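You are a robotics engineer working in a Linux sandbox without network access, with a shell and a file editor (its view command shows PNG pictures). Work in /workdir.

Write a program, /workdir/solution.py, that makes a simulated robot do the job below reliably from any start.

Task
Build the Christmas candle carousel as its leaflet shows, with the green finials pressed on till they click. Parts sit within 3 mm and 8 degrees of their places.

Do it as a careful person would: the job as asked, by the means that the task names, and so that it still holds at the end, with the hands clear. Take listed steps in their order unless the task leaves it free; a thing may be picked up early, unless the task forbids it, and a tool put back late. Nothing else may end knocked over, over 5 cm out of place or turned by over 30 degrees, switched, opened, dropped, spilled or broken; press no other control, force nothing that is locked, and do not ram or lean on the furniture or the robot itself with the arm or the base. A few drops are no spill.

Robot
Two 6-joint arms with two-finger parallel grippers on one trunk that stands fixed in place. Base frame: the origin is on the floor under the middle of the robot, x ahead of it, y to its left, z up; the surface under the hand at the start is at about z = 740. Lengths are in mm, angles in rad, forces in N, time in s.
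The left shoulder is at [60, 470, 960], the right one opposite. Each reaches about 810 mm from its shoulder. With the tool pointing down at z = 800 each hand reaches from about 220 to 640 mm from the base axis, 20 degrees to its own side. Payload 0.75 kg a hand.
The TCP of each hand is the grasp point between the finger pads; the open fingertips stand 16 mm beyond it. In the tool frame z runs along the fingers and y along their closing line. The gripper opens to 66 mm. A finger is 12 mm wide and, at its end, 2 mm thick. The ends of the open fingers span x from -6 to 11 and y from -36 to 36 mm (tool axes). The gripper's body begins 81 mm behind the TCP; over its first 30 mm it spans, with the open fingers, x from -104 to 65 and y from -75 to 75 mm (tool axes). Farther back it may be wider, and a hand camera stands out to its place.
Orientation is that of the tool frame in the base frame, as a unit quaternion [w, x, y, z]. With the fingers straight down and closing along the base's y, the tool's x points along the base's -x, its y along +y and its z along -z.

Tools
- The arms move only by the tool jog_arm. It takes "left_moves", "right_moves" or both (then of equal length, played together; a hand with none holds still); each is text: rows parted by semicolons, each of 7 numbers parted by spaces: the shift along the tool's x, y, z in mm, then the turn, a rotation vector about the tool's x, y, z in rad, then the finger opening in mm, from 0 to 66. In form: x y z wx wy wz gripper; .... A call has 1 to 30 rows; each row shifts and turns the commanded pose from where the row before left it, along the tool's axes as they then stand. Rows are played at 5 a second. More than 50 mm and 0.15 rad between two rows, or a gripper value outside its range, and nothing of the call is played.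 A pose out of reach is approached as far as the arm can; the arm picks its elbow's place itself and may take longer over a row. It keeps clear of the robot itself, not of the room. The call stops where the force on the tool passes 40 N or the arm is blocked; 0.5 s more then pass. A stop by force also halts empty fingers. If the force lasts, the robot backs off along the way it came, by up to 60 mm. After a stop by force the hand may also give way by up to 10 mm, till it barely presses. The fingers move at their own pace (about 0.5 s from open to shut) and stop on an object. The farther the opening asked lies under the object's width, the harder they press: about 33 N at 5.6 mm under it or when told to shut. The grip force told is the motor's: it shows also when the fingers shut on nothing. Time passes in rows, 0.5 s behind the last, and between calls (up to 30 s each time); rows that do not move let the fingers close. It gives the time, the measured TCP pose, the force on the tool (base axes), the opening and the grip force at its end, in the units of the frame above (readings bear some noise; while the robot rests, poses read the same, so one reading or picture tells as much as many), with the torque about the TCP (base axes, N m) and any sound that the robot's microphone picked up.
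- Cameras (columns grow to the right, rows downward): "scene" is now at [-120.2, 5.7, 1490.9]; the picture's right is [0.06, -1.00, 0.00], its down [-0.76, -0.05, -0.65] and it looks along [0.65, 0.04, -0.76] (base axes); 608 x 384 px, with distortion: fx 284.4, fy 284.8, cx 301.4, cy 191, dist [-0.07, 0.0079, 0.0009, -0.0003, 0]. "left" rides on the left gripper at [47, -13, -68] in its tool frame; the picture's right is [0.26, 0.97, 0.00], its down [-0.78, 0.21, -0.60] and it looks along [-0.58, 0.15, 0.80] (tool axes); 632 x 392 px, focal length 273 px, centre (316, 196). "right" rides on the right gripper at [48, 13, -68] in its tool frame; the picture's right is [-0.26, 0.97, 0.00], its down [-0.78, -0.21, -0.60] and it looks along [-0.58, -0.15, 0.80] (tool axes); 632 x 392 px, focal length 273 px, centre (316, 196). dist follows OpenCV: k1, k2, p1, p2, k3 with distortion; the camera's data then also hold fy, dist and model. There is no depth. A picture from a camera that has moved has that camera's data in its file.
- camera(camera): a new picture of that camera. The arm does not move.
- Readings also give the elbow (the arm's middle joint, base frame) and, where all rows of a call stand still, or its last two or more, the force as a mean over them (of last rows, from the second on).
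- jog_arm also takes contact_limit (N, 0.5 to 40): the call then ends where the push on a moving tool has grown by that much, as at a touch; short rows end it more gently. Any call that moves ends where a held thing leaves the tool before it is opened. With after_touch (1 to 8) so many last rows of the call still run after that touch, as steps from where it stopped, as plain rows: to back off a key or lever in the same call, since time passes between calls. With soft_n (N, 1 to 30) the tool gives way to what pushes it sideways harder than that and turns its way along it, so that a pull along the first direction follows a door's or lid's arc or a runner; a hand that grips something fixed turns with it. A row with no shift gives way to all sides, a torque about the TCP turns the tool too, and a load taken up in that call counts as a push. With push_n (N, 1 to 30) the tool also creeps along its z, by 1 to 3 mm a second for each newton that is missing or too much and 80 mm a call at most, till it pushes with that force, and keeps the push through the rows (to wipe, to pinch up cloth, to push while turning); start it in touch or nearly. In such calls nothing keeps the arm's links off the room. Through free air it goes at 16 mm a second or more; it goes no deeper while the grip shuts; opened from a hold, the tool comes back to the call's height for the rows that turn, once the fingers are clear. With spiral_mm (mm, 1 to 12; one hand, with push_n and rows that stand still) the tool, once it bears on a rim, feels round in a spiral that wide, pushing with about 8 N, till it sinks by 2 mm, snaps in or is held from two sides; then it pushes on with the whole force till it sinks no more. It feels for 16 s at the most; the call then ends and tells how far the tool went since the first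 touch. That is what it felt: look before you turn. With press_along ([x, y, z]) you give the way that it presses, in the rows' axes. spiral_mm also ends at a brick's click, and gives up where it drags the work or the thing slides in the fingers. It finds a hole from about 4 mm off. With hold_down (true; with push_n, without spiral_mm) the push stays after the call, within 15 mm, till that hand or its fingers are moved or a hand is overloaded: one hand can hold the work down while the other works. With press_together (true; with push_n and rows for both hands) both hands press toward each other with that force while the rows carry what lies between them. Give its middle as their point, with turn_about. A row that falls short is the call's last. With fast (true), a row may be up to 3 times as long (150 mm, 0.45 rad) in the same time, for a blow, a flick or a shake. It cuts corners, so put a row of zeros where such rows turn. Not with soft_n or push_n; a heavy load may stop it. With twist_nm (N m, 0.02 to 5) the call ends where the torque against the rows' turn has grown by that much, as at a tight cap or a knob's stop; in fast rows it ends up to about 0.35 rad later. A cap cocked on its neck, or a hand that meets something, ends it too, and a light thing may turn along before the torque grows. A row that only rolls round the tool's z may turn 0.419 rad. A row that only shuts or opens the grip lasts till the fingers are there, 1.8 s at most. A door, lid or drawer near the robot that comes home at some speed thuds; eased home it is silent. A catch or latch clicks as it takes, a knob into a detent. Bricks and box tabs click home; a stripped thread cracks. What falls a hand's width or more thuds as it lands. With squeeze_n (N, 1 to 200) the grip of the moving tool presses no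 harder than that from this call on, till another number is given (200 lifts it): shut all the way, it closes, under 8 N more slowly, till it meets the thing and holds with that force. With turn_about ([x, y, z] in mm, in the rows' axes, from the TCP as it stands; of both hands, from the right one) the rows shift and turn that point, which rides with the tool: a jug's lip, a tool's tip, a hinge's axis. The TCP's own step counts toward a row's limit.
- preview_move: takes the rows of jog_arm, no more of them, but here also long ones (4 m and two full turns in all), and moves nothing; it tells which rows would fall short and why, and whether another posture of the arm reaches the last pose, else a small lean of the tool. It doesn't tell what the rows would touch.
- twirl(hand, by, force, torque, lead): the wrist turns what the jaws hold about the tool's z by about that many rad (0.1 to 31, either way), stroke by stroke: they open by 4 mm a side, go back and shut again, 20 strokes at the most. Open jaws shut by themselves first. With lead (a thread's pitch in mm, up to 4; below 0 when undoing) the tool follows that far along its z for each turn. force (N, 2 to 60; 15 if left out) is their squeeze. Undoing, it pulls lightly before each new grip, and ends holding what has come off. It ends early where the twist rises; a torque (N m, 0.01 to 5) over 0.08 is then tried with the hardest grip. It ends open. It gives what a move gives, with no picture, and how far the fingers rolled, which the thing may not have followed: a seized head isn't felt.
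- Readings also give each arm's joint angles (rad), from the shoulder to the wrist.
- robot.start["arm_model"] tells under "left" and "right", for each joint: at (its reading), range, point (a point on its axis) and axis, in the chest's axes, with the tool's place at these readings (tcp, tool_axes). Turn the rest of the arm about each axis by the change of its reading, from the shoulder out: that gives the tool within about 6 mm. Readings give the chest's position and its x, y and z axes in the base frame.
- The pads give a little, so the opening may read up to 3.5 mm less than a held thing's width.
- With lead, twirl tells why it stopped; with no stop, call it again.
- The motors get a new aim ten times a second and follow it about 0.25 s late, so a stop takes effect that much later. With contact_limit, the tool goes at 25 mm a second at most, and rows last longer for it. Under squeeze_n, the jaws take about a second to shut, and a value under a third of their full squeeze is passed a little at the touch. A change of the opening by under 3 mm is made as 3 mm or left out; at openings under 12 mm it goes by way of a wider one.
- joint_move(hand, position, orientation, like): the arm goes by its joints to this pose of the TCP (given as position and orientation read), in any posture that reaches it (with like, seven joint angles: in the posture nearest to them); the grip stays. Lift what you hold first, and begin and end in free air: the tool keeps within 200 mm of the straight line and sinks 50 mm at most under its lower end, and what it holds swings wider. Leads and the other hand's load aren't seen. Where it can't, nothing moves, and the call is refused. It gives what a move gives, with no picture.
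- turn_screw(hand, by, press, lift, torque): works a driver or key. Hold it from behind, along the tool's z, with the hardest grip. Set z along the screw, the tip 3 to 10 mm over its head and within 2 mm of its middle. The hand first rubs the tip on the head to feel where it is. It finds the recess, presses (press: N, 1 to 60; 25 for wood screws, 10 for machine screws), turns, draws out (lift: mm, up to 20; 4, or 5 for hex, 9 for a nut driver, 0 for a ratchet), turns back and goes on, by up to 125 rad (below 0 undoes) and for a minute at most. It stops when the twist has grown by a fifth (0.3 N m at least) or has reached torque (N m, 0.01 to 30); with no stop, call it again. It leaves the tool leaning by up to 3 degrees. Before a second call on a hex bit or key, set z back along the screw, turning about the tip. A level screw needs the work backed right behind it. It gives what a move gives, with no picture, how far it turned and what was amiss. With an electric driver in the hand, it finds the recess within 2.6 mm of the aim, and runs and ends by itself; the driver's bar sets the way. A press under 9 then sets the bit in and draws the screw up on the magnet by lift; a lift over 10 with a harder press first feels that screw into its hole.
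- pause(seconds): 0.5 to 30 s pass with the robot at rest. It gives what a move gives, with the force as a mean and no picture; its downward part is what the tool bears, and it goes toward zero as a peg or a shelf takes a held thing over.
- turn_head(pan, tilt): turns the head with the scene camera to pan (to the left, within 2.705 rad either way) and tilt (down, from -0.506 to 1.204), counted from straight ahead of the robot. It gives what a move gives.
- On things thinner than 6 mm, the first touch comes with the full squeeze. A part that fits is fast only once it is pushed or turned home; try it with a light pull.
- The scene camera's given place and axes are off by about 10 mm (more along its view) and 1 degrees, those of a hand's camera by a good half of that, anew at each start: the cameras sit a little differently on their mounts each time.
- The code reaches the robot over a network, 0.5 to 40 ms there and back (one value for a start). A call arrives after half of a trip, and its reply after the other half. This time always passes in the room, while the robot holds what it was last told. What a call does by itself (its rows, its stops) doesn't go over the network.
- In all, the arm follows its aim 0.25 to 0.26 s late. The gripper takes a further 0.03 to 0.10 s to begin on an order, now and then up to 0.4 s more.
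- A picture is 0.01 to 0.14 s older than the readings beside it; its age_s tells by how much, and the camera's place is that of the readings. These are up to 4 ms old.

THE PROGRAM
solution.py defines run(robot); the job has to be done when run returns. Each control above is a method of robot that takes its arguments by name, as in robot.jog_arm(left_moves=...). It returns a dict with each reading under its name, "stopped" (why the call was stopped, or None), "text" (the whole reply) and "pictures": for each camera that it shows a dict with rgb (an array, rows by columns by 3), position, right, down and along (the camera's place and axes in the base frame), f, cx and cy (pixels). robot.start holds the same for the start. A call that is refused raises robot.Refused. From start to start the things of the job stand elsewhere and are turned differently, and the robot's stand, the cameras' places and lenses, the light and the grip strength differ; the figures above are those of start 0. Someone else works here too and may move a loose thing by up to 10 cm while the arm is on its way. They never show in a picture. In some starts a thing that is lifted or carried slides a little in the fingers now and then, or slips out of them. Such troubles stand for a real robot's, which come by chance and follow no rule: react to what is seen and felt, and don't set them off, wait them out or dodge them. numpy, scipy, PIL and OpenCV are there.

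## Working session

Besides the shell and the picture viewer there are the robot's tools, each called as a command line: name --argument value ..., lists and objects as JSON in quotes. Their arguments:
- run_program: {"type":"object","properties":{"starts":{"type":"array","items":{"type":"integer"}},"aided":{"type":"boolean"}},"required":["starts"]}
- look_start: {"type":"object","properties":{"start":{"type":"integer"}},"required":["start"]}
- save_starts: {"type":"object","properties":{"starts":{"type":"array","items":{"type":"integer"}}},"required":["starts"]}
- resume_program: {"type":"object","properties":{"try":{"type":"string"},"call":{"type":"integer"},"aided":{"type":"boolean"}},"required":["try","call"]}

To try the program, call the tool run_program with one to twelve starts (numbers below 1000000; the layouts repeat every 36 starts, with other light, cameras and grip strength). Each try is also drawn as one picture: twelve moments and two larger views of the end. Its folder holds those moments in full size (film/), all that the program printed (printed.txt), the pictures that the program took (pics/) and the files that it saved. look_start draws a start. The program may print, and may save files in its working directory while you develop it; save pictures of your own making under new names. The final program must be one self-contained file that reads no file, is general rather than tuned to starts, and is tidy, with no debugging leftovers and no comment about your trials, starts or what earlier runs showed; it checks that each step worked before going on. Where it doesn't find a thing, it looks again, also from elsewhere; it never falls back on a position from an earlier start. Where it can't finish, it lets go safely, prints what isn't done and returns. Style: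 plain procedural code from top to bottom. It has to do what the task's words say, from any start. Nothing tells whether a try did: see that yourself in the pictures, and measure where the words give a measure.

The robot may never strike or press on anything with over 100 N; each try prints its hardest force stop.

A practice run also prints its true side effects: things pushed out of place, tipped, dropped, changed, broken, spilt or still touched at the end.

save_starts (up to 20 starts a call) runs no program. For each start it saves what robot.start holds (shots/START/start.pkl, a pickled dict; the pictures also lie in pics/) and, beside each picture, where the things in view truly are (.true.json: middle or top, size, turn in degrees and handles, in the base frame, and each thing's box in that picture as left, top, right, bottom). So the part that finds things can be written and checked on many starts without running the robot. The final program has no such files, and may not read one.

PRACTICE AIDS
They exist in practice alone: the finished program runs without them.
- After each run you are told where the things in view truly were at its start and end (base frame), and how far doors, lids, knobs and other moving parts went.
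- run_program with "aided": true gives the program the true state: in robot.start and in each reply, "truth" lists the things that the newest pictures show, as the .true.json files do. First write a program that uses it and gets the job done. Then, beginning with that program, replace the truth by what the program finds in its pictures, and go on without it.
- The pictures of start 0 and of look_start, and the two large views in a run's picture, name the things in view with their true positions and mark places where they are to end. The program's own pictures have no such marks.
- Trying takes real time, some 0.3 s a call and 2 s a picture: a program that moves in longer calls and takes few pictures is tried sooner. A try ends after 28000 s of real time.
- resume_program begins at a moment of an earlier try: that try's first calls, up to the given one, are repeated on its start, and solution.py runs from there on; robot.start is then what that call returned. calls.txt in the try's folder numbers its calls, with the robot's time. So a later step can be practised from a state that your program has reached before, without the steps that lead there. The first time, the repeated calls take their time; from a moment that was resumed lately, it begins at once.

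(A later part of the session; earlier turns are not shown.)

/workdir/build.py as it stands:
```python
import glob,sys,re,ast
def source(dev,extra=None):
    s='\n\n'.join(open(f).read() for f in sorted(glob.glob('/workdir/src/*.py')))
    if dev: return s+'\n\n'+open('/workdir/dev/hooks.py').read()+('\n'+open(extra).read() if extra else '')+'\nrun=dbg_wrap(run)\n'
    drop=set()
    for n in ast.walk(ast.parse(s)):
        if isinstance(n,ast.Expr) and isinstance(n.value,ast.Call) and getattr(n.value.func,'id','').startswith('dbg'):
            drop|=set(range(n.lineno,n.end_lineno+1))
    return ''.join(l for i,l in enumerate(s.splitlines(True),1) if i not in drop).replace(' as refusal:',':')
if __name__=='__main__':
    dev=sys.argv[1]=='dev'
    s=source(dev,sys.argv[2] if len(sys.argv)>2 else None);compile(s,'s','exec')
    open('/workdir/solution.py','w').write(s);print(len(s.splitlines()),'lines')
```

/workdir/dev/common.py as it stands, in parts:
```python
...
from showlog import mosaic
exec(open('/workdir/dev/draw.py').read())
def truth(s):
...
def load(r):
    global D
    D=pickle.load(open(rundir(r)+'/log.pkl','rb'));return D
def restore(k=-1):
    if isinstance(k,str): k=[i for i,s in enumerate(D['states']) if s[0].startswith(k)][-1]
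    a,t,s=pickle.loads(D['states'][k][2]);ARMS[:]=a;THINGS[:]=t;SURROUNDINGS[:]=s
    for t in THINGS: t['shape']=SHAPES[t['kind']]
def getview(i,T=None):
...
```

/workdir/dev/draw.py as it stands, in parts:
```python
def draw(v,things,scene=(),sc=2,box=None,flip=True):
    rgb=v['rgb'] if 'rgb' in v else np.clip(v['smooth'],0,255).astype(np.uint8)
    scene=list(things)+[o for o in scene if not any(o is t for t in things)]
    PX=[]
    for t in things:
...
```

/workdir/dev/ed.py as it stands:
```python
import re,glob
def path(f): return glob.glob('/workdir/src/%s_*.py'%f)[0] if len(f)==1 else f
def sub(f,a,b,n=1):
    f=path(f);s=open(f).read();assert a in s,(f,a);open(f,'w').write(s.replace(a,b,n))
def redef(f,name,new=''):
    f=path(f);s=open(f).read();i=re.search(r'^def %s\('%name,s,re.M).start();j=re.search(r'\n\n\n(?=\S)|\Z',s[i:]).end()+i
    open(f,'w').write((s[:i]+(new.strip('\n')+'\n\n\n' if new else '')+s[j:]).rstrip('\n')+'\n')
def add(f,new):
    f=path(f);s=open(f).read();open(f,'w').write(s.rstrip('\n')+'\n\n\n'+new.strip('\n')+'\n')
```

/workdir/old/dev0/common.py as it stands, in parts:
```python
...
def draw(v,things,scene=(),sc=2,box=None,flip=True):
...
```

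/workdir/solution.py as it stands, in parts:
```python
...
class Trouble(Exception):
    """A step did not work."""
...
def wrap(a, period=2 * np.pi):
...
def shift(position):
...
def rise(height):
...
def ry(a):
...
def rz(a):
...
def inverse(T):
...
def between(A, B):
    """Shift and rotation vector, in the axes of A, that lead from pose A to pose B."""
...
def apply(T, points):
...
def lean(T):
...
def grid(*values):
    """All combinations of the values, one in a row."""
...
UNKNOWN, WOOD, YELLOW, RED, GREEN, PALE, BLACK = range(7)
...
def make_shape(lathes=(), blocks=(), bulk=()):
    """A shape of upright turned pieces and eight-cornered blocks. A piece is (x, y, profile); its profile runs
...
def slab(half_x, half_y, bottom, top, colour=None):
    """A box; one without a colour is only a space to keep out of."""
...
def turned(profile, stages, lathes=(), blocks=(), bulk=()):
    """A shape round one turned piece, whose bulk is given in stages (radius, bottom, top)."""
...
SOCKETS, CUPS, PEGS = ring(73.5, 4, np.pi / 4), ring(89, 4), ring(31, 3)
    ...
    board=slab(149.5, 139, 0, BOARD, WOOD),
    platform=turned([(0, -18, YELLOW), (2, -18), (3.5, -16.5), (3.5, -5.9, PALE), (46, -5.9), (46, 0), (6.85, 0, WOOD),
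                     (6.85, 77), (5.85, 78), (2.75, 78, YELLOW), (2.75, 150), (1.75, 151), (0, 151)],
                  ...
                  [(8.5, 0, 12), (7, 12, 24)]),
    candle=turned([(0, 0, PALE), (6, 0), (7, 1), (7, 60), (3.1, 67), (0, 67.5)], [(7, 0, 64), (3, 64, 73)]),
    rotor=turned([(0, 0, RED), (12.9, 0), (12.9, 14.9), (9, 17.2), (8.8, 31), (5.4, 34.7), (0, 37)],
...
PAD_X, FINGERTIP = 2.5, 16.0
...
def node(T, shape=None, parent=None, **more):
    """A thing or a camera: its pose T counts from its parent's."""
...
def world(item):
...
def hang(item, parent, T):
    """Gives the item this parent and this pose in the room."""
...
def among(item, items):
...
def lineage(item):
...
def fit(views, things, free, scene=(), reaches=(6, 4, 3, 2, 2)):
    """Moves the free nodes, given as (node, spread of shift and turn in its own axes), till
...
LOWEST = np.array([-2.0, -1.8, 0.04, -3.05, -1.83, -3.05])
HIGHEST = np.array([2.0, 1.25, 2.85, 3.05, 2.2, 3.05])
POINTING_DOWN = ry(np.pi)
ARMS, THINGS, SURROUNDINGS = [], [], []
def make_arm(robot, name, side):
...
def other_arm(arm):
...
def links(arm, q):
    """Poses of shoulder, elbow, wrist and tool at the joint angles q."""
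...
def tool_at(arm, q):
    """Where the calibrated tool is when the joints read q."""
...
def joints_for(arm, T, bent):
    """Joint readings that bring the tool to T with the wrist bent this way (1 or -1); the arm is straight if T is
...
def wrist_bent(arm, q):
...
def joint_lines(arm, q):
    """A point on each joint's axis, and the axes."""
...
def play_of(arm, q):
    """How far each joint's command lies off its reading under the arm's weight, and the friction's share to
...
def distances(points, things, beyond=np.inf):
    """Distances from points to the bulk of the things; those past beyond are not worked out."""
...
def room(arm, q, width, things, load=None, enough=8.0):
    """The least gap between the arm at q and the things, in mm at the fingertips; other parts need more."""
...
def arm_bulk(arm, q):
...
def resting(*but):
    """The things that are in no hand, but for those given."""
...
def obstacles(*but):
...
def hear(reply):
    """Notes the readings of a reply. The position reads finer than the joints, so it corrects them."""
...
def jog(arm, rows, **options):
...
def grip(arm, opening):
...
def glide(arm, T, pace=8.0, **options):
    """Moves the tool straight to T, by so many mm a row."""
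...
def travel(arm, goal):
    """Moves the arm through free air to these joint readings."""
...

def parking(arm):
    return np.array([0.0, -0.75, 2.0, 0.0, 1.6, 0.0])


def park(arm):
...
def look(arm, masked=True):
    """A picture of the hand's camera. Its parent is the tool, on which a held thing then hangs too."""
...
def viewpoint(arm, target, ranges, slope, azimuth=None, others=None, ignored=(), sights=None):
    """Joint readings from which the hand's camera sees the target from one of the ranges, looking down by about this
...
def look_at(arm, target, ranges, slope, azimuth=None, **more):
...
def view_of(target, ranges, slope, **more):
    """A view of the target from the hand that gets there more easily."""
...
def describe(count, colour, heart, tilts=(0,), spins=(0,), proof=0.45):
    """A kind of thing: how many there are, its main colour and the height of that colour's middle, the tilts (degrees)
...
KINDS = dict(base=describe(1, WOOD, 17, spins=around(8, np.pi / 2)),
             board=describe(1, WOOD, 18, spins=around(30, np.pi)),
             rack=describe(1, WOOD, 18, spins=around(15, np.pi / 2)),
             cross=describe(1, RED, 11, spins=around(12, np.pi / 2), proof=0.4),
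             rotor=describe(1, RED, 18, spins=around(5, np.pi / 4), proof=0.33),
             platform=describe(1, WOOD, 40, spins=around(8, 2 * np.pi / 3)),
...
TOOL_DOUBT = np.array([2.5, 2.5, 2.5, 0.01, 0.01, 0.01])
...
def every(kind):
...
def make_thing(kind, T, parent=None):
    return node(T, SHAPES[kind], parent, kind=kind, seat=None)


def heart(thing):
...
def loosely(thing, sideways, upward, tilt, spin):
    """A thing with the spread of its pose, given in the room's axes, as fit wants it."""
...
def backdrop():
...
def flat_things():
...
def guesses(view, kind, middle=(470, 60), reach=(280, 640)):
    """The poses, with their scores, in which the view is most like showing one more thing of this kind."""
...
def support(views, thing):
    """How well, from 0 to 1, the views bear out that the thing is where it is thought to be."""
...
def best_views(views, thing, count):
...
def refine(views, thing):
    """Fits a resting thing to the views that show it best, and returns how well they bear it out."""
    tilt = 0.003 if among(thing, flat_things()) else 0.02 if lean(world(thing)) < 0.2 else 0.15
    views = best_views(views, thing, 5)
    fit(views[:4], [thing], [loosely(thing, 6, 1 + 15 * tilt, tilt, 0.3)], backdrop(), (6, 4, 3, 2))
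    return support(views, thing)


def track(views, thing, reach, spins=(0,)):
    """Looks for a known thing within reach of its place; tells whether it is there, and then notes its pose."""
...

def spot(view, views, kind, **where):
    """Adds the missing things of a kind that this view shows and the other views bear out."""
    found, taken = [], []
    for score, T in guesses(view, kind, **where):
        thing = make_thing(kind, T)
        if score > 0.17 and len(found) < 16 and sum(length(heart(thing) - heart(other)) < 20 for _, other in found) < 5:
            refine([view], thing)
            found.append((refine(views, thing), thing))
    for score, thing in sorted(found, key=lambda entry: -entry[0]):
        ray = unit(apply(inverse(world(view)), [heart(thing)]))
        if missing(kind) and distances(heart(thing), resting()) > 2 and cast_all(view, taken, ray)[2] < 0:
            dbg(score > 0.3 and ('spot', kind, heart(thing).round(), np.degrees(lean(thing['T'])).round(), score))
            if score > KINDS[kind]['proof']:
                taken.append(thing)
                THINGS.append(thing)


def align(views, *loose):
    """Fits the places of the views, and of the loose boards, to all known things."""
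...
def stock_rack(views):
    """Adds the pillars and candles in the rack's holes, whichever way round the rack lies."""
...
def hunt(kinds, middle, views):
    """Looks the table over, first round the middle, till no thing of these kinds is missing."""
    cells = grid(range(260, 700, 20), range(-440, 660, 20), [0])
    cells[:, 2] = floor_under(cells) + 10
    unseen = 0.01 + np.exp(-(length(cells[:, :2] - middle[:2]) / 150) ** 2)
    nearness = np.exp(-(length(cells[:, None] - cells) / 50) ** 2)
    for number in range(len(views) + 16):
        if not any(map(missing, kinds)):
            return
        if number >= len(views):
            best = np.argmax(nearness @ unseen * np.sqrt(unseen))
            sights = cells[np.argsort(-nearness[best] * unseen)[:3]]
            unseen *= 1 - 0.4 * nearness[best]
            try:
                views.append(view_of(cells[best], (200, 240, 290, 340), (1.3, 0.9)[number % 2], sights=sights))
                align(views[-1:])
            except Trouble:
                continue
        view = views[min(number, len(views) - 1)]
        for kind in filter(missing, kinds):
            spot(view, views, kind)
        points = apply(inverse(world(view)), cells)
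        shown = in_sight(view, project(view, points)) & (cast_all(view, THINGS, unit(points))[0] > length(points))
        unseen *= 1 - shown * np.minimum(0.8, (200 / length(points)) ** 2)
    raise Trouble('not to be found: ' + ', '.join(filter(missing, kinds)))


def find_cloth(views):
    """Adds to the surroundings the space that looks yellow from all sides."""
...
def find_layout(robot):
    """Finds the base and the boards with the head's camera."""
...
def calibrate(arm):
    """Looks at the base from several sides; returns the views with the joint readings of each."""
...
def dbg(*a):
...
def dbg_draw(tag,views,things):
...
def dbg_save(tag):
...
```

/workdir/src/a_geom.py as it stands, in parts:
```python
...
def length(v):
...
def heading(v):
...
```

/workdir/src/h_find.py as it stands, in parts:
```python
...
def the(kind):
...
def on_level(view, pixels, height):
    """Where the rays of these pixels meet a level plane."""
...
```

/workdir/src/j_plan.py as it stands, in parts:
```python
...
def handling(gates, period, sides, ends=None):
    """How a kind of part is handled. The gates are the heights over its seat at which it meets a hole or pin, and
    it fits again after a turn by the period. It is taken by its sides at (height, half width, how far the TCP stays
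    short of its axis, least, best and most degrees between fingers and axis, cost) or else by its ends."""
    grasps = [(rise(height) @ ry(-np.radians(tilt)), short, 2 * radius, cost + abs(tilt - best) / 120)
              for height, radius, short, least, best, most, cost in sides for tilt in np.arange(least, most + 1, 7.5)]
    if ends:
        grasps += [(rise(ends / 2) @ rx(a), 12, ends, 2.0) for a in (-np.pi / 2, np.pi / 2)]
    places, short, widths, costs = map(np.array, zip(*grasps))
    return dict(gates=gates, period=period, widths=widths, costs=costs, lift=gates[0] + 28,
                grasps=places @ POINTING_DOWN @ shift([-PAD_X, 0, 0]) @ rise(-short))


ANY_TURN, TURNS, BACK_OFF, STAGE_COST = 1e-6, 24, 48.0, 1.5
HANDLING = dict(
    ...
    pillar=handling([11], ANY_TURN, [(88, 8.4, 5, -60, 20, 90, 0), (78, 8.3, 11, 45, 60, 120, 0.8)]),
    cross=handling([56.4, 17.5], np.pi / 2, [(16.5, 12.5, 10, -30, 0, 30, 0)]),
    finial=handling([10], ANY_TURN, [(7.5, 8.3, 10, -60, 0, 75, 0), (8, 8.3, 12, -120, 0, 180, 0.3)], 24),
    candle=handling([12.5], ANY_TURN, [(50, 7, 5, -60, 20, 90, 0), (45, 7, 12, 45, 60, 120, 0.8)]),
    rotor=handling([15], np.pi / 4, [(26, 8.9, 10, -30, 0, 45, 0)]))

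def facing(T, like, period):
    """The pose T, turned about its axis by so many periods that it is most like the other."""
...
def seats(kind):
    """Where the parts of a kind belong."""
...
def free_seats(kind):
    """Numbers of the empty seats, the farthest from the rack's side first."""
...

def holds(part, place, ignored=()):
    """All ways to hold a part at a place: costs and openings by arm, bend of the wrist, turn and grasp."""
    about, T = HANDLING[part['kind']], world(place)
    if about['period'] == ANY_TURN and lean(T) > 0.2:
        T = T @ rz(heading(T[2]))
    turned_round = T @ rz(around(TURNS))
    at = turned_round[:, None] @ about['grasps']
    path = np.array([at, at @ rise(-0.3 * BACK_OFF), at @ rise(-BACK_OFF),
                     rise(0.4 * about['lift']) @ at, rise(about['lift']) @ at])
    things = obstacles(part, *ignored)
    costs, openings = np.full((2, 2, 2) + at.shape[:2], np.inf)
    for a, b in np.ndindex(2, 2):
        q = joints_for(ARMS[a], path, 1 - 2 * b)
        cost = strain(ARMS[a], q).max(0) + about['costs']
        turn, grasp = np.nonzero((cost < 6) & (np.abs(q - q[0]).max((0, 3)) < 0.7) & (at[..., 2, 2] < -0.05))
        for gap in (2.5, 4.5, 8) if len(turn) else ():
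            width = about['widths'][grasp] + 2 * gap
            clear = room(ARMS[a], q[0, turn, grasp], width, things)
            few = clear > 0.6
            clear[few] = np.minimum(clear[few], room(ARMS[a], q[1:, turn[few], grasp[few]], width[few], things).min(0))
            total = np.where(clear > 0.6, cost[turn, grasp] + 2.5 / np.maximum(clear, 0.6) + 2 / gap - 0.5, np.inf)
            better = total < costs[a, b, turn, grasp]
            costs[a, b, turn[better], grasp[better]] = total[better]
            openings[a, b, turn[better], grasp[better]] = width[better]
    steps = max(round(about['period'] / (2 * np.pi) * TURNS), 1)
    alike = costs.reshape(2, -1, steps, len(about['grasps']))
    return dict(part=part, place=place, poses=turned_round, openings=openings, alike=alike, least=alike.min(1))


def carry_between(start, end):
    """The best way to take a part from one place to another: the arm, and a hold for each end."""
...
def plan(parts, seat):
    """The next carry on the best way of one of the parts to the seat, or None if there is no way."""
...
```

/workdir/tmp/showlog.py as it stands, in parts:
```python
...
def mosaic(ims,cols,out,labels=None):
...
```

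```bash
cd /workdir && export OMP_NUM_THREADS=1
cat > tmp/q.py <<'E'
import sys;sys.path.insert(0,'/workdir/dev')
from common import *
C={'11_2':((0,0),[(148,161),(362,164)]),'11_14':((544,0),[(744,198),(928,205),(740,61),(943,65)]),'11_17':((1088,0),[(1322,206),(1527,202),(1314,51),(1538,44)]),'11_20':((0,368),[(190,537),(390,551),(188,388),(404,398)]),'11_23':((544,368),[(722,539),(919,550),(722,391),(935,402)]),'11_34':((1088,368),[(1262,527),(1458,537),(1259,377),(1471,386)])}
for s,(o,px) in C.items():
    load(s);restore();v=getview(0);p=(np.array(px)-o)/1.6+[130,50];b=on_level(v,p[:2],740);B=the('base')['T'][:3,3]
    w=length(b[0]-b[1]);print(s,'w',round(w),'foot rel base',b.mean(0)-B,'yaw',np.degrees(heading(b[0]-b[1]))-90,end=' ')
    if len(p)>2:
        z=min(range(800,1100),key=lambda z:abs(length(np.subtract(*on_level(v,p[2:],z)))-w));d=on_level(v,p[2:],z).mean(0)-b.mean(0);print('top',d,length(d),np.arctan2(d[0],d[2]))
    else: print()
load('11_20');restore();v=getview(0);p=(np.array([(447,458),(484,456),(490,530)])-(0,368))/1.6+[130,50]
print(the('board')['T'][:3,3],[on_level(v,p,z) for z in (740,900)])
ims=[draw(v,[],[],1.3)];load('14_33')
import common
for i,d in enumerate(common.D['views']):
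    if d['arm']=='right': ims.append((d['T'][1,2],i))
load('11_20');a=[ims[0],cv2.resize(draw(getview(22),[],[],1),ims[0].shape[1::-1])]
f=cv2.imread('/workdir/runs/014_start14/film.png');print(f.shape,os.listdir('/workdir/runs/014_start14/film'))
E
python3 tmp/q.py
```

```text
11_2 w 431 foot rel base [181.96 -20.15  -0.  ] yaw -1.2016705805055636 
11_14 w 422 foot rel base [183.34 -50.19  -0.  ] yaw -2.9159429496663023 top [148.88  -7.49 260.  ] 299.70175467361423 0.5200380903487873
11_17 w 431 foot rel base [ 161.38 -140.43   -0.01] yaw 1.4812826213369163 top [161.01   7.56 264.  ] 309.3194871293686 0.5476678578997686
11_20 w 432 foot rel base [ 199.72 -145.51   -0.01] yaw -5.783770202946016 top [167.65  -9.24 254.  ] 304.4819463238661 0.583411086085029
11_23 w 430 foot rel base [196.85  41.28  -0.  ] yaw -4.700477386774992 top [163.44 -14.87 253.  ] 301.5695973718509 0.5735752840367218
11_34 w 441 foot rel base [186.41  -4.8   -0.  ] yaw -4.405888787628655 top [170.   -10.15 263.  ] 313.3222597105837 0.5738216548027836
[ 442.68 -184.16  740.  ] [array([[1005.86, -445.17,  740.  ],
       [1014.91, -542.72,  740.  ],
       [ 729.24, -478.11,  740.  ]]), array([[ 766.76, -350.53,  900.  ],
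       [ 773.89, -427.34,  900.  ],
       [ 548.95, -376.47,  900.  ]])]
(1000, 1280, 3) ['06_138s.png', '07_165s.png', '11_360s.png', '10_305s.png', '09_260s.png', '00_0s.png', '03_65s.png', '01_25s.png', '08_208s.png', '02_43s.png', '04_92s.png', '05_109s.png']
```

View /workdir/runs/014_start14/film.png

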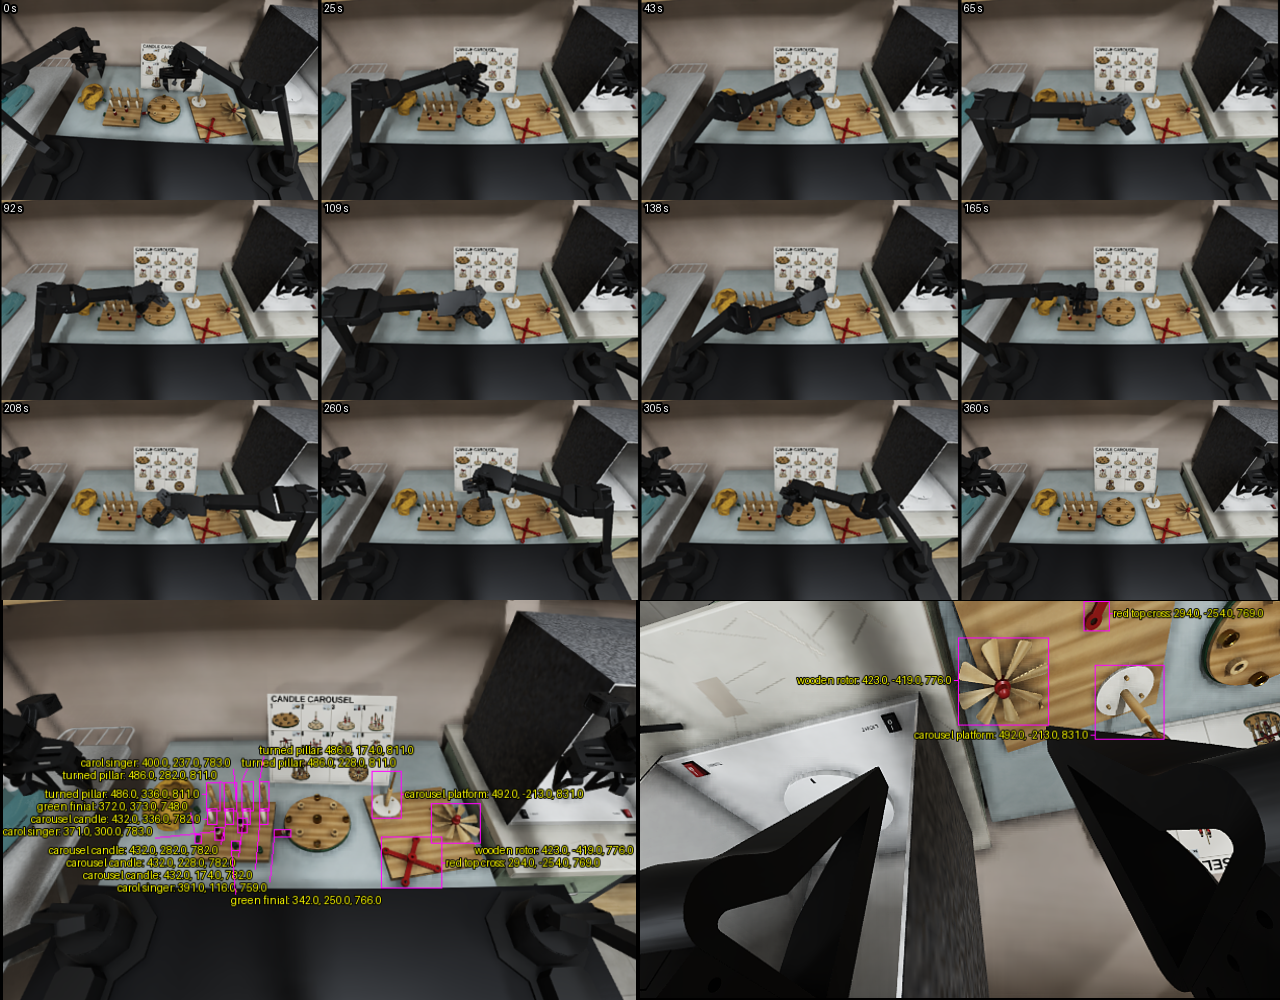

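```bash
cd /workdir && export OMP_NUM_THREADS=1 && cat > tmp/e.py <<'E'
import sys;sys.path.insert(0,'/workdir/dev')
from ed import *
sub('b',"""    platform=turned(""","""    leaflet=make_shape(blocks=[(grid((0, 1), (-215, 215), (0, 304)), PALE)], bulk=[(25, 0, 25, 215, 10, 0, 314)]),
    platform=turned(""")
sub('b',"(7, 60), (3.1, 67), (0, 67.5)], [(7, 0, 64), (3, 64, 73)]","(7, 63), (3.1, 70), (0, 70.5)], [(7, 0, 66), (4, 66, 73)]")
sub('h',"""             cross=describe(""","""             leaflet=describe(1, PALE, 150, proof=0.4),
             cross=describe(""")
sub('h',"""    tilt = 0.003 if among(thing, flat_things()) else 0.02 if lean(world(thing)) < 0.2 else 0.15""","""    tilt = 0.003 if thing['kind'] not in HANDLING else 0.02 if lean(world(thing)) < 0.2 else 0.15""")
redef('h','align')
sub('h',"""                align(views[-1:])
""","")
sub('h',"""def spot(view, views, kind, **where):
    \"\"\"Adds the missing things of a kind that this view shows and the other views bear out.\"\"\"
    found, taken = [], []
    for score, T in guesses(view, kind, **where):
        thing = make_thing(kind, T)
        if score > 0.17 and len(found) < 16 and sum(length(heart(thing) - heart(other)) < 20 for _, other in found) < 5:
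            refine([view], thing)
            found.append((refine(views, thing), thing))
    for score, thing in sorted(found, key=lambda entry: -entry[0]):
""","""def candidates(view, views, kind, **where):
    \"\"\"Things of a kind that this view may show, the one that all the views bear out best first.\"\"\"
    found = []
    for score, T in guesses(view, kind, **where):
        thing = make_thing(kind, T)
        if score > 0.17 and len(found) < 20 and sum(length(heart(thing) - heart(other)) < 20 for _, other in found) < 7:
            refine([view], thing)
            found.append((refine(views, thing), thing))
    return sorted(found, key=lambda entry: -entry[0])


def spot(view, views, kind):
    \"\"\"Adds the missing things of a kind that this view shows.\"\"\"
    taken = []
    for score, thing in candidates(view, views, kind):
""")
sub('h',"kind=kind, seat=None)","kind=kind, seat=None, sure=False)")
add('h','''
def examine(part):
    """Looks closely at a part from two sides, and hunts for it if it is not there."""
    kind, middle = part['kind'], heart(part)
    views = [view_of(middle, (150, 190, 240, 300), 1.2, ignored=[part])]
    azimuth = heading(middle - world(views[0])[:3, 3]) + np.array([-1.4, 1.4])
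    views.append(view_of(middle, (150, 190, 240, 300), 0.7, azimuth=azimuth, ignored=[part]))
    score = refine(views, part) if track(views, part, 15) else 0
    THINGS[:] = [thing for thing in THINGS if thing is not part]
    for view in views if score < 0.62 or kind == 'finial' else []:
        for better, other in candidates(view, views, kind, middle=middle[:2], reach=35)[:1]:
            if better > score:
                score, part = better, other
    dbg('examine', kind, heart(part), np.degrees(lean(world(part))), score, 'moved', heart(part) - middle)
    dbg_draw('examine', views, [part])
    if score > KINDS[kind]['proof'] - 0.05:
        part['sure'] = True
        THINGS.append(part)
    hunt([kind], middle, views)
''')
redef('f','route','''
def settle(arm, T, point=(0, 0, 0), sideways=0.35, upward=1.0):
    """Nudges the arm till its readings put this point of the tool where the pose T has it."""
    for _ in range(7):
        miss = apply(T, point) - apply(tool_at(arm, arm['q']), point)
        dbg('  settle', miss)
        level = abs(miss[2]) < upward
        if arm['command'] is None or level and length(miss[:2]) < sideways:
            return
        used = np.array([1, not level, 1, 1, 1, 0])
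        step = miss * [1, 1, not level] @ np.linalg.pinv(levers(arm, arm['q'], point) * used[:, None], 0.08)
        step = np.clip(0.8 * step, -0.01, 0.01)
        sag, friction = play_of(arm, arm['q'])
        way = np.sign(step) * (np.abs(step) > 0.0003)
        slack = np.maximum(friction - 0.002 - way * (arm['command'] - arm['q'] - sag), 0)
        start, arm['command'] = arm['command'], arm['command'] + step + way * slack
        jog(arm, [between(*links(arm, [start, arm['command']])[3])])


def detours(arm, q):
    """Joint readings that have the hand ever farther up and away from where it is at q."""
    T, raising = tool_at(arm, q), np.array([0, -1, 0.25, 0, 0, 0])
    lifted = joints_for(arm, np.array([rise(60) @ T, rise(130) @ T, rise(40) @ T @ rise(-80)]), wrist_bent(arm, q))
    found = np.array([q + 0.15 * raising, lifted[0], lifted[1], q + 0.35 * raising, lifted[2], q + 0.6 * raising])
    return [q] + list(np.clip(found, LOWEST + 0.1, HIGHEST - 0.1))


def route(arm, goal):
    """Joint readings to pass on a free way to the goal, or None if there is none."""
    things = obstacles() + arm_bulk(other_arm(arm))
    ends = np.array([arm['q'], goal])
    wanted = np.clip(0.7 * room(arm, ends, arm['width'], things, arm['held'], 14), 0.5, 10)
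    outward, inward = detours(arm, arm['q']), detours(arm, goal)
    best, best_room = None, 0.3
    for first, second in sorted(np.ndindex(len(outward), len(inward)), key=sum):
        stops = [outward[first]] * (first > 0) + [inward[second]] * (second > 0) + [goal]
        passed = np.concatenate([np.linspace(a, b, int(np.abs((b - a) * [3, 3, 2, 1, 1, 0.6]).max() / 0.04) + 2)[1:]
                                 for a, b in zip([arm['q']] + stops, stops)])
        away = np.abs(passed[:, None] - ends) @ [550, 550, 400, 150, 200, 80]
        needed = np.clip(away / 8, wanted, 12).min(1)
        least = (room(arm, passed, arm['width'], things, arm['held'], 14) / needed).min()
        if least > best_room and min(q[2] for q in stops) > 0.4:
            best, best_room = stops, least
        if best_room >= 1:
            break
    dbg(best_room < 1 and ('route room', arm['name'], best_room, wanted))
    return best
''')
redef('d','levers','''
def levers(arm, q, point=(0, 0, 0)):
    """How far a point of the tool moves for a turn of each joint."""
    places, axes = joint_lines(arm, q)
    return np.cross(axes, apply(links(arm, q)[3], point) - places)
''')
redef('f','parking')
sub('f',"parking(arm)","PARKED",2)
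sub('d',"POINTING_DOWN = ","PARKED = np.array([0.0, -0.75, 2.0, 0.0, 1.6, 0.0])\nPOINTING_DOWN = ")
sub('j',", lift=gates[0] + 28,",",")
sub('j',"1e-6, 24, 48.0, 1.5","1e-6, 48, 45.0, 1.5")
sub('j',"""rise(0.4 * about['lift']) @ at, rise(about['lift']) @ at])""","""rise(0.4 * headroom(place)) @ at, rise(headroom(place)) @ at])""")
sub('j',"def holds(",'''def headroom(place):
    """How far above a place a part is clear of it."""
    return max(place.get('gates', []) + [12]) + 16


def holds(''')
sub('j',"[(16.5, 12.5, 10, -30, 0, 30, 0)]","[(16.5, 12.5, 10, -45, 0, 45, 0)]")
sub('j',"[(50, 7, 5, -60, 20, 90, 0),","[(55, 7, 8, -60, 20, 90, 0),")
sub('j',"[(26, 8.9, 10, -30, 0, 45, 0)]))","[(26, 8.9, 10, -45, 0, 45, 0)]),\n    cup=handling([], 2 * np.pi, [(8, 10.2, 12, -30, 0, 30, 0)]))")
add('i','''
def survey(robot):
    """Calibrates the arms and finds all things."""
    ARMS[:] = [make_arm(robot, 'left', 1), make_arm(robot, 'right', -1)]
    hear(robot.pause(seconds=0.5))
    head = find_layout(robot)
    base, rack, board = the('base'), the('rack'), the('board')
    middle = shift(base['T'][:3, 3])
    back_wall = node(middle @ shift([150, 0, 0]) @ ry(0.4) @ shift([100, 0, 0]), slab(100, 900, 0, 400))
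    unseen = [node(middle @ shift([0, 450, 0]), slab(320, 340, 0, 140)),
              node(middle @ shift([0, -450, 0]), slab(320, 330, 0, 180))]
    SURROUNDINGS[-1:] = [node(shift(board['T'][:3, 3] + [300, -425, 0]), slab(300, 200, 0, 600)), back_wall] + unseen
    for arm in ARMS:
        calibrate(arm)
        park(arm)
    for item in (head, rack, board):
        item['T'] = shift(base['T'][:3, 3]) @ inverse(middle) @ item['T']
    right = [look_at(ARMS[1], heart(board) + [x, y, 0], (250, 290, 330), slope, azimuth)
             for x, y, slope, azimuth in ((0, 0, 0.85, 0), (-30, 0, 1.4, 0.5), (40, 0, 0.9, 1.3))]
    park(ARMS[1])
    left = [look_at(ARMS[0], heart(rack) + [x, y, 0], (240, 280, 320), slope, azimuth)
            for x, y, slope, azimuth in ((0, 0, 0.8, 0), (-80, 0, 1.4, 0), (70, -70, 1.4, 0), (110, 0, 0.9, -1.4),
                                         (60, 170, 1.5, 0), (90, 190, 0.7, 0), (90, 230, 0.9, 1.2))]
    dbg_save('surveyed')
    if not (track(left, rack, 45, (-0.04, 0, 0.04)) and track(right, board, 45, (-0.04, 0, 0.04))):
        raise Trouble('the boards are not to be seen from the hands')
    fit([head], flat_things(), [(head, [20, 20, 20, 0.03, 0.03, 0.03])], backdrop(), (8, 6, 4, 3, 2))
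    THINGS.append(make_thing('leaflet', shift(base['T'][:3, 3] + [185, -40, 0]) @ ry(0.56)))
    del SURROUNDINGS[-2:]
    if track([head], the('leaflet'), 140, np.arange(-0.16, 0.17, 0.04)):
        SURROUNDINGS.pop()
    stock_rack(left)
    fit(left, [rack] + every('pillar') + every('candle'), [loosely(rack, 3, 0.5, 0.002, 0.03)], backdrop(), (4, 3, 2))
    for part in every('pillar') + every('candle'):
        part['sure'] = refine(left, part) > 0.5
        dbg('stock', part['kind'], part['T'][:3, 3], support(best_views(left, part, 5), part))
    find_cloth(left + [head])
    hunt(('platform', 'cross', 'rotor'), heart(board), right)
    hunt(('singer', 'finial'), heart(rack), left)
''')
E
python3 tmp/e.py
cat > src/k_skills.py <<'E'
# ---------------------------------------------------------------- taking and setting parts

def tool_for(hold, T):
    return T @ hold['grasp']


def approach(arm, hold):
    """Brings the open fingers round the part, checking on the way that it is where it was seen."""
    part, views = hold['place'], []
    period = HANDLING[part['kind']]['period']
    watched = the('base') if part['kind'] == 'cup' else part
    park(other_arm(arm))
    grip(arm, hold['opening'])
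    travel(arm, joints_for(arm, hold['pose'] @ hold['grasp'] @ rise(-BACK_OFF), hold['bent']))
    for short in (20, 0):
        jog(arm, np.zeros((1, 6)))
        views.append(look(arm))
        fit(views, [watched], [loosely(watched, 1.2, 0.8, 0.02, 0.02)], backdrop(), (8, 5, 3, 2))
        pose = facing(world(part), hold['pose'], period)
        dbg('approach', part['kind'], support(views[-1:], watched), between(hold['pose'], pose))
        dbg_draw('approach', views[-1:], [watched])
        if support(views[-1:], watched) < 0.3 or length((pose - hold['pose'])[:3, 3]) > 4:
            watched['sure'] = False
            back_off(arm, BACK_OFF * (not short) / 2)
            raise Trouble('the %s is not where it was' % part['kind'])
        glide(arm, pose @ hold['grasp'] @ rise(-short), 5.0)
        settle(arm, pose @ hold['grasp'] @ rise(-short), sideways=0.8)
    hang(part, part['parent'], pose)
    if length((tool_at(arm, arm['q']) - pose @ hold['grasp'])[:3, 3]) > 3.5:
        back_off(arm)
        raise Trouble('the fingers did not get round the %s' % part['kind'])


def back_off(arm, by=BACK_OFF):
    glide(arm, tool_at(arm, arm['q']) @ rise(-by))


def check_grip(arm, hold):
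    if abs(arm['width'] - hold['width'] + 1.5) > 4:
        raise Trouble('the %s is not in the fingers' % arm['held']['kind'])


def pick(arm, hold):
    part = hold['place']
    approach(arm, hold)
    grip(arm, 0)
    hang(part, node(tool_at(arm, arm['q'])), world(part))
    arm['held'], part['sure'], part['seat'] = part, False, None
    dbg('gripped', arm['width'], hold['width'], between(inverse(hold['grasp']), part['T']))
    check_grip(arm, hold)
    glide(arm, rise(headroom(part)) @ tool_at(arm, arm['q']), 5.0)
    check_grip(arm, hold)


def post_watcher(arm, hold):
    """Sends the other hand to watch the place from the side; tells whether there was room for it."""
    at, place = hold['pose'] @ hold['grasp'], hold['place']
    stops = joints_for(arm, np.array([at, at @ rise(-BACK_OFF), rise(headroom(place) + 20) @ at]), hold['bent'])
    others = [bulk for q in stops for bulk in arm_bulk(arm, q)]
    middle = apply(hold['pose'], arm['held']['shape']['middle'])
    nearest = 110 + arm['held']['shape']['reach']
    sideways = heading(middle - (at @ arm['mount'])[:3, 3]) + np.array([-1.57, 1.57])
    try:
        travel(other_arm(arm), viewpoint(other_arm(arm), middle, nearest + np.array([0, 35, 70, 110, 160]), 0.5, sideways,
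                                         others, [place['parent']], apply(hold['pose'], [(0, 0, 12), (0, 0, 30)])))
    except Trouble:
        return False
    grip(other_arm(arm), 66)
    return True


def carousel():
    return [thing for thing in THINGS if among(the('base'), lineage(thing))]


def measure(arms, part, place):
    """Fits the part and the place where it is to go to new pictures from these arms, the working one first."""
    views = [look(arm) for arm in arms]
    tools = [view['parent'] for view in views]
    free = [(tool, TOOL_DOUBT) for tool in tools] + [loosely(the('base'), 2, 0.1, 0.001, 0.02)]
    free += [loosely(thing, 0.6, 0.4, 0.006, 0.1) for thing in carousel()
             if thing is not part and thing['kind'] in ('platform', 'pillar', 'cross')]
    if arms[0]['held'] is part:
        grip_point = part['T'][:3, :3].T @ np.cross(np.eye(3), part['T'][:3, 3] - [PAD_X, 0, 8]).T
        axes = np.block([[part['T'][:3, :3].T, grip_point], [np.zeros((3, 3)), part['T'][:3, :3].T]])
        free.append((part, axes @ np.diag(np.square([2, 1, 2, 0.03, 0.08, 0.03])) @ axes.T))
    else:
        free.append(loosely(part, 2, 2, 0.04, 0.1))
    before = part['T']
    fit(views, [part, tools[0]] + [thing for thing in carousel() if thing is not part], free, backdrop(), (9, 6, 4, 3, 2))
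    arms[0]['trim'] = tools[0]['T'] @ inverse(tool_at(arms[0], arms[0]['q'])) @ arms[0]['trim']
    dbg('measure', part['kind'], part['share'], 'base', the('base')['share'], 'shift', between(before, part['T']), 'off', between(facing(world(place), world(part), HANDLING[part['kind']]['period']), world(part)), 'F', arms[0]['force'])
    dbg_draw('measure', views, [part] + carousel())
    return views


def set_down(arm, hold):
    """Carries the held part to its place and feeds it in; tells whether it was seen to rest there after."""
    part, place = arm['held'], hold['place']
    period, gates = HANDLING[part['kind']]['period'], place['gates']
    travel(arm, joints_for(arm, rise(headroom(place)) @ hold['pose'] @ hold['grasp'], hold['bent']))
    check_grip(arm, hold)
    arms = [arm] + [other_arm(arm)] * post_watcher(arm, hold)
    for attempt in range(10):
        check_grip(arm, hold)
        measure(arms, part, place)
        goal = facing(world(place), world(part), period)
        off = (world(part) - goal)[:3, 3]
        above = lambda height: rise(height) @ goal @ inverse(part['T'])
        ahead = [gate for gate in gates if off[2] > gate - 2]
        if off[2] > max(ahead + [0]) + 9 and (ahead or not gates):
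            glide(arm, above(max(ahead + [0]) + 4), 4.0)
        elif ahead:
            if off[2] < ahead[0] + 1.5:
                glide(arm, rise(ahead[0] + 3 - off[2]) @ tool_at(arm, arm['q']), 3.0)
            glide(arm, above(ahead[0] + 2.2), 3.0)
            settle(arm, above(ahead[0] + 2.2), part['T'][:3, 3])
            glide(arm, above(ahead[0] - 4.5), 2.0)
            settle(arm, above(ahead[0] - 4.5), part['T'][:3, 3], 0.6, np.inf)
        else:
            glide(arm, above(-0.5), 2.5)
            dbg('down', (tool_at(arm, arm['q']) @ part['T'] - goal)[:3, 3], arm['force'])
            break
    else:
        raise Trouble('the %s does not go in' % part['kind'])
    if part['kind'] == 'finial' and gates:
        press(arm, part)
    let_go(arm, hold['opening'], place['parent'], goal)
    views = measure(arms, part, place)
    off = between(facing(world(place), world(part), period), world(part))
    part['sure'] = support(views, part) > 0.3 and length(off[:3]) < 2.7 and length(off[3:5]) < 0.12
    dbg('RESULT', part['kind'], part['sure'], support(views, part), off)
    return part['sure']


def let_go(arm, opening, parent, T):
    hang(arm['held'], parent, T)
    arm['held'] = None
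    grip(arm, opening)
    back_off(arm)


def press(arm, part):
    for push in (8, 16, 24):
        reply = jog(arm, np.zeros((8, 6)), push_n=push, press_along=(-tool_at(arm, arm['q'])[2, :3]).tolist())
        dbg('press', push, (tool_at(arm, arm['q']) @ part['T'])[:3, 3], arm['force'], reply['text'][-400:])
        if 'click' in reply['text']:
            break
E
cat > src/z_main.py <<'E'
# ---------------------------------------------------------------- the job

def turn_base():
    """Turns the base a little and draws it nearer by its front cup, or the hand could not get at the far cup."""
    base = the('base')
    turn = np.clip(wrap(np.radians(24) - heading(base['T'][:3, 0]), np.pi / 2), -0.43, 0.43)
    moves = np.array([(-way * np.cos(a), way * np.sin(a), 0) for way, a in grid((0, 20, 38), np.arange(-0.9, 1, 0.15))])
    passed = base['T'][:3, 3] + [0, 0, 9] + np.multiply.outer((0.3, 0.6, 1), moves)
    gaps = distances(passed, resting(base)).min(0) - 104.6
    goal = shift(moves[np.argmin(moves[:, 0] - 8 * np.minimum(gaps, 6) - 0.2 * gaps)]) @ base['T'] @ rz(turn)
    cups = [node(shift([x, y, 18.3]), None, base, kind='cup') for x, y in CUPS]
    table = holds(*[min(cups, key=lambda cup: world(cup)[0, 3])] * 2)
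    arm, hold, _ = carry_between(table, table)
    approach(arm, hold)
    grip(arm, 0)
    dbg('cup', arm['width'])
    glide(arm, goal @ inverse(base['T']) @ tool_at(arm, arm['q']), 4.0)
    grip(arm, hold['opening'])
    back_off(arm)
    base['T'] = goal
    track([view_of(heart(base), (220, 260, 300), slope) for slope in (1.3, 0.8)], base, 45, np.arange(-0.45, 0.1, 0.05))
    dbg('base turned', between(goal, base['T']))


def assemble(kind):
    """Puts all parts of a kind on their seats."""
    for attempt in range(4 + 3 * KINDS[kind]['count']):
        if not free_seats(kind):
            return
        dbg_save('%s%d' % (kind, attempt))
        for part in every(kind):
            if not part['sure']:
                examine(part)
        number = free_seats(kind)[0]
        seat = dict(seats(kind)[number], gates=HANDLING[kind]['gates'])
        carry = plan([part for part in every(kind) if part['seat'] is None], seat)
        if carry is None:
            raise Trouble('there is no way to set a %s' % kind)
        arm, take, put = carry
        pick(arm, take)
        if set_down(arm, put) and put['place'] is seat:
            take['place']['seat'] = number
    raise Trouble('a %s could not be set' % kind)


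def run(robot):
    survey(robot)
    dbg_save('found')
    turn_base()
    for kind in ('platform', 'singer', 'pillar', 'cross', 'finial', 'candle', 'rotor'):
        assemble(kind)
    for arm in ARMS:
        park(arm)
E
python3 build.py dev; python3 -m pyflakes solution.py 2>&1 | head
```

```text
1707 lines
python3.13: No module named pyflakes
```

run_program --starts '[0]'

```text
start 0: the program ran to its end; ended at 215 s after 167 calls; force stops 0; side effects: none; picture: runs/015_start0/film.png
truly, at the start (base frame, mm): turned pillar middle [554.0, 435.0, 811.0], turned -87.0 degrees; carousel candle middle [500.0, 432.0, 782.0], turned -87.0 degrees; turned pillar middle [557.0, 381.0, 811.0], turned -87.0 degrees; carousel candle middle [503.0, 378.0, 782.0], turned -87.0 degrees; turned pillar middle [560.0, 327.0, 811.0], turned -87.0 degrees; carousel candle middle [506.0, 324.0, 782.0], turned -87.0 degrees; turned pillar middle [564.0, 273.0, 811.0], turned -87.0 degrees; carousel candle middle [510.0, 270.0, 782.0], turned -87.0 degrees; carol singer middle [464.0, 386.0, 783.0], turned -158.0 degrees; carol singer middle [428.0, 491.0, 749.0], turned 1.0 degrees; carol singer middle [382.0, 279.0, 783.0], turned -100.0 degrees; carousel platform middle [552.0, -131.0, 831.0], turned -95.0 degrees; red top cross middle [380.0, -135.0, 769.0], turned -95.0 degrees; wooden rotor middle [471.0, -308.0, 777.0], turned -90.0 degrees; green finial middle [316.0, 496.0, 748.0], turned 109.0 degrees; green finial middle [380.0, 248.0, 766.0], turned 85.0 degrees
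truly, at the end (base frame, mm): turned pillar middle [554.0, 435.0, 811.0], turned -87.0 degrees; carousel candle middle [500.0, 432.0, 782.0], turned -87.0 degrees; turned pillar middle [557.0, 381.0, 811.0], turned -87.0 degrees; carousel candle middle [503.0, 378.0, 782.0], turned -87.0 degrees; turned pillar middle [560.0, 327.0, 811.0], turned -87.0 degrees; carousel candle middle [506.0, 324.0, 782.0], turned -87.0 degrees; turned pillar middle [564.0, 273.0, 811.0], turned -87.0 degrees; carousel candle middle [510.0, 270.0, 782.0], turned -87.0 degrees; carol singer middle [464.0, 386.0, 783.0], turned -158.0 degrees; carol singer middle [428.0, 491.0, 749.0], turned 1.0 degrees; carol singer middle [382.0, 279.0, 783.0], turned -100.0 degrees; carousel platform middle [551.0, -132.0, 831.0], turned -95.0 degrees; red top cross middle [380.0, -135.0, 769.0], turned -95.0 degrees; wooden rotor middle [471.0, -308.0, 777.0], turned -90.0 degrees; green finial middle [316.0, 496.0, 748.0], turned 109.0 degrees; green finial middle [380.0, 248.0, 766.0], turned 85.0 degrees
nd']])[3])])
    ~~~^^^^^^^^^^^^^^^^^^^^^^^^^^^^^^^^^^^^^^^^^^^^^^^^^^^^^^^^^
  File "solution.py", line 687, in jog
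    reply = hear(arm['robot'].jog_arm(**{arm['name'] + '_moves': text}, **options))
                 ~~~~~~~~~~~~~~~~~~~~^^^^^^^^^^^^^^^^^^^^^^^^^^^^^^^^^^^^^^^^^^^^^
  File "solution.py", line 1692, in f
    r=getattr(s.r,n)(**k)
           ~~~~~~~~~~~~^^
Refused: row 1 steps farther than a row can; nothing moved

[c167 v45] END calls 167 robot s 214.60 real 212.30 cpu 35.67
```

```bash
cd /workdir && grep -v '^  \|^Trace' runs/015_start0/log.txt | cut -c1-210
```

```text
[c8 v1] mount left [ 0.16  1.84 13.44  0.4   2.56 -1.55] 0.61
[c48 v13] offsets left 12 4.05 [ 0.    0.74  1.14 -3.11 46.66 59.14] [475.62 108.52 740.  ]
[c52 v14] mount right [ -2.    -2.16 -13.44  -8.73  -5.07   3.79] 0.63
[c90 v26] offsets right 12 4.04 [  4.75  -7.35   1.98  14.23 -10.9    9.79] [480.52 114.04 740.  ]
[c123 v36] SAVE surveyed
[c123 v36] track rack [np.float64(0.66), np.float64(0.65)] [471.41 354.   756.33] by [ 2.98  4.91 -1.67]
[c123 v36] track board [np.float64(0.81), np.float64(0.81)] [ 448.06 -198.34  757.  ] by [-0.78 -2.93 -1.  ]
[c123 v36] track leaflet [np.float64(0.9)] [723.23 118.85 864.86] by [-22.08  48.34  -2.11]
[c123 v36] stock pillar [ 81.71 -81.02   5.67] 0.70
[c123 v36] stock pillar [ 81.24 -27.02   6.05] 0.82
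[c123 v36] stock pillar [80.69 27.72  4.09] 0.58
[c123 v36] stock pillar [80.56 82.05  7.16] 0.43
[c123 v36] stock candle [ 26.68 -81.06   8.71] 0.56
[c123 v36] stock candle [ 26.32 -27.06   8.59] 0.49
[c123 v36] stock candle [26.42 26.87  7.88] 0.43
[c123 v36] stock candle [27.28 81.82  6.68] 0.25
[c123 v36] cloth 123 (array([414., 496., 750.]), array([744., 848., 840.]))
[c123 v36] spot platform [ 550. -126.  790.] 0.00 0.55
[c123 v36] spot cross [ 378. -132.  767.] 0.00 0.90
[c123 v36] spot rotor [ 471. -304.  778.] 1.00 0.89
[c123 v36] spot singer [420. 485. 746.] 90.00 0.89
[c123 v36] spot singer [456. 391. 769.] 0.00 0.68
[c123 v36] spot finial [469. 259. 766.] 95.00 0.49
[c123 v36] spot finial [366. 358. 764.] 94.00 0.62
[c129 v38] spot singer [375. 283. 770.] 1.00 0.71
[c129 v38] spot finial [370. 251. 769.] 72.00 0.67
[c129 v38] spot finial [309. 495. 748.] 87.00 0.66
[c129 v38] SAVE found
[c129 v38] hold cup left at [392. 113. 758.] lean 0 grasp 4 alpha 0 bent 1 open 36.40 cost 0.40
[c129 v38] hold cup left at [392. 113. 758.] lean 0 grasp 4 alpha 0 bent 1 open 36.40 cost 0.40
[c133 v39] approach cup 0.84 [-0.5  -0.06 -0.61  0.   -0.    0.92]
[c134 v39]   settle [ 0.25 -0.65  1.52]
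[c135 v39]   settle [ 0.25 -0.75  1.21]
[c136 v39]   settle [ 0.13 -0.05  0.55]
[c138 v40] approach cup 0.70 [-0.47 -0.22 -0.39  0.   -0.    0.92]
[c139 v40]   settle [ 0.18 -0.05 -0.61]
[c140 v40] cup 20.80
[c149 v42] track base [np.float64(0.89), np.float64(0.89)] [451.63 100.58 757.07] by [ 8.68 -7.79  0.07]
[c149 v42] base turned [  4.76 -10.64   0.07   0.    -0.    -0.16]
[c149 v42] SAVE platform0
[c158 v44] track platform [np.float64(0.45), np.float64(0.65)] [ 549.58 -126.4   790.57] by [-0.12 -0.25  0.85]
[c158 v44] examine platform [ 549.57 -126.35  792.01] 0.04 0.68 moved [-0.12 -0.21  2.29]
[c158 v44] plan platform total [0.29] direct [0.29] pick [0.12] seat [0.16 0.08]
[c158 v44] hold platform right at [ 550. -126.  752.] lean 0 grasp 1 alpha 38 bent 1 open 29.70 cost 0.21
[c158 v44] hold platform right at [452. 101. 777.] lean 0 grasp 1 alpha 38 bent 1 open 29.70 cost 0.08
[c164 v45] approach platform 0.71 [ 0.1   0.13  0.41  0.01 -0.02 -0.79]
[c165 v45]   settle [17.1  17.09  6.07]
[c166 v45]   settle [2.91 4.63 4.32]
[c167 v45] Traceback (most recent call last):
Refused: row 1 steps farther than a row can; nothing moved

[c167 v45] END calls 167 robot s 214.60 real 212.30 cpu 35.67
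[c167 v45] SAVE end
```

```bash
cd /workdir && export OMP_NUM_THREADS=1 && cat > tmp/q.py <<'E'
import sys;sys.path.insert(0,'/workdir/dev')
from common import *
D=load('15_0');restore('found')
V=[getview(i) for i in list(range(2,14))+list(range(30,39))]
for v in V: v['parent']['T']=tool_at(ARMS[0],D['views'][v['id']]['q'])
P=every('pillar')+every('candle')+every('singer')
T0=[v['parent']['T'] for v in V]
for p in P: hang(p,None,world(p))
for k in range(3): fit(V,P+[the('base')],[(v['parent'],[1,1,1,.004,.004,.004]) for v in V[12:]]+[loosely(p,3,3,.001,.1) for p in P],backdrop(),(8,5,3,2))
for v,T in list(zip(V,T0))[12:]: print(v['id'],D['views'][v['id']]['q'],between(T,v['parent']['T'])*[1,1,1,1e3,1e3,1e3])
for p in P: print(p['kind'],p['T'][:3,3],round(p['share'],2))
mosaic([draw(v,P+[the('rack'),the('base')],THINGS,1.2) for v in V[12:18]],2,'/workdir/tmp/a.png',[str(v['id']) for v in V[12:18]])
E
python3 tmp/q.py
```

```text
30 [-0.35  0.02  2.04  0.03  0.87 -0.15] [-0.97 -0.6  -0.82  0.31  2.9  -1.74]
31 [-0.41  0.13  1.85  0.03  1.28  0.06] [-0.7  -0.62 -0.99  0.09  2.14 -2.31]
32 [-0.42  0.71  0.93  0.03  1.63  0.06] [-2.08 -0.15 -0.68  1.92 11.69 -4.49]
33 [-0.06  0.58  1.19 -0.16  1.31  1.5 ] [-0.64  0.3   0.47  4.01 -1.36 -2.46]
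34 [0.04 0.49 1.3  0.1  1.44 0.51] [-1.98 -0.2   0.72  6.45  1.42  3.38]
35 [ 0.19  0.26  1.71 -0.08  0.98  0.45] [-1.56 -1.39  0.47  0.01  0.2   2.85]
36 [ 0.03  0.41  1.48  0.16  1.13 -1.11] [0. 0. 0. 0. 0. 0.]
37 [-0.66  0.18  1.98  0.31  0.68 -0.92] [-0.15 -0.82 -0.35  1.08  3.35 -2.59]
38 [-0.78 -0.05  2.37  0.47  0.73 -1.68] [ 0.22 -0.1  -0.38  0.42  2.1  -1.44]
pillar [556.79 278.44 744.87] 0.75
pillar [553.19 331.87 744.96] 0.73
pillar [546.86 384.49 744.72] 0.71
pillar [543.65 440.2  744.57] 0.71
candle [502.96 274.28 747.68] 0.73
candle [499.1  328.16 747.48] 0.62
candle [495.76 382.17 747.4 ] 0.69
candle [492.15 436.41 747.51] 0.74
singer [421.55 470.83 745.79] 0.81
singer [456.44 390.81 756.01] 0.77
singer [375.85 282.52 755.93] 0.69
```

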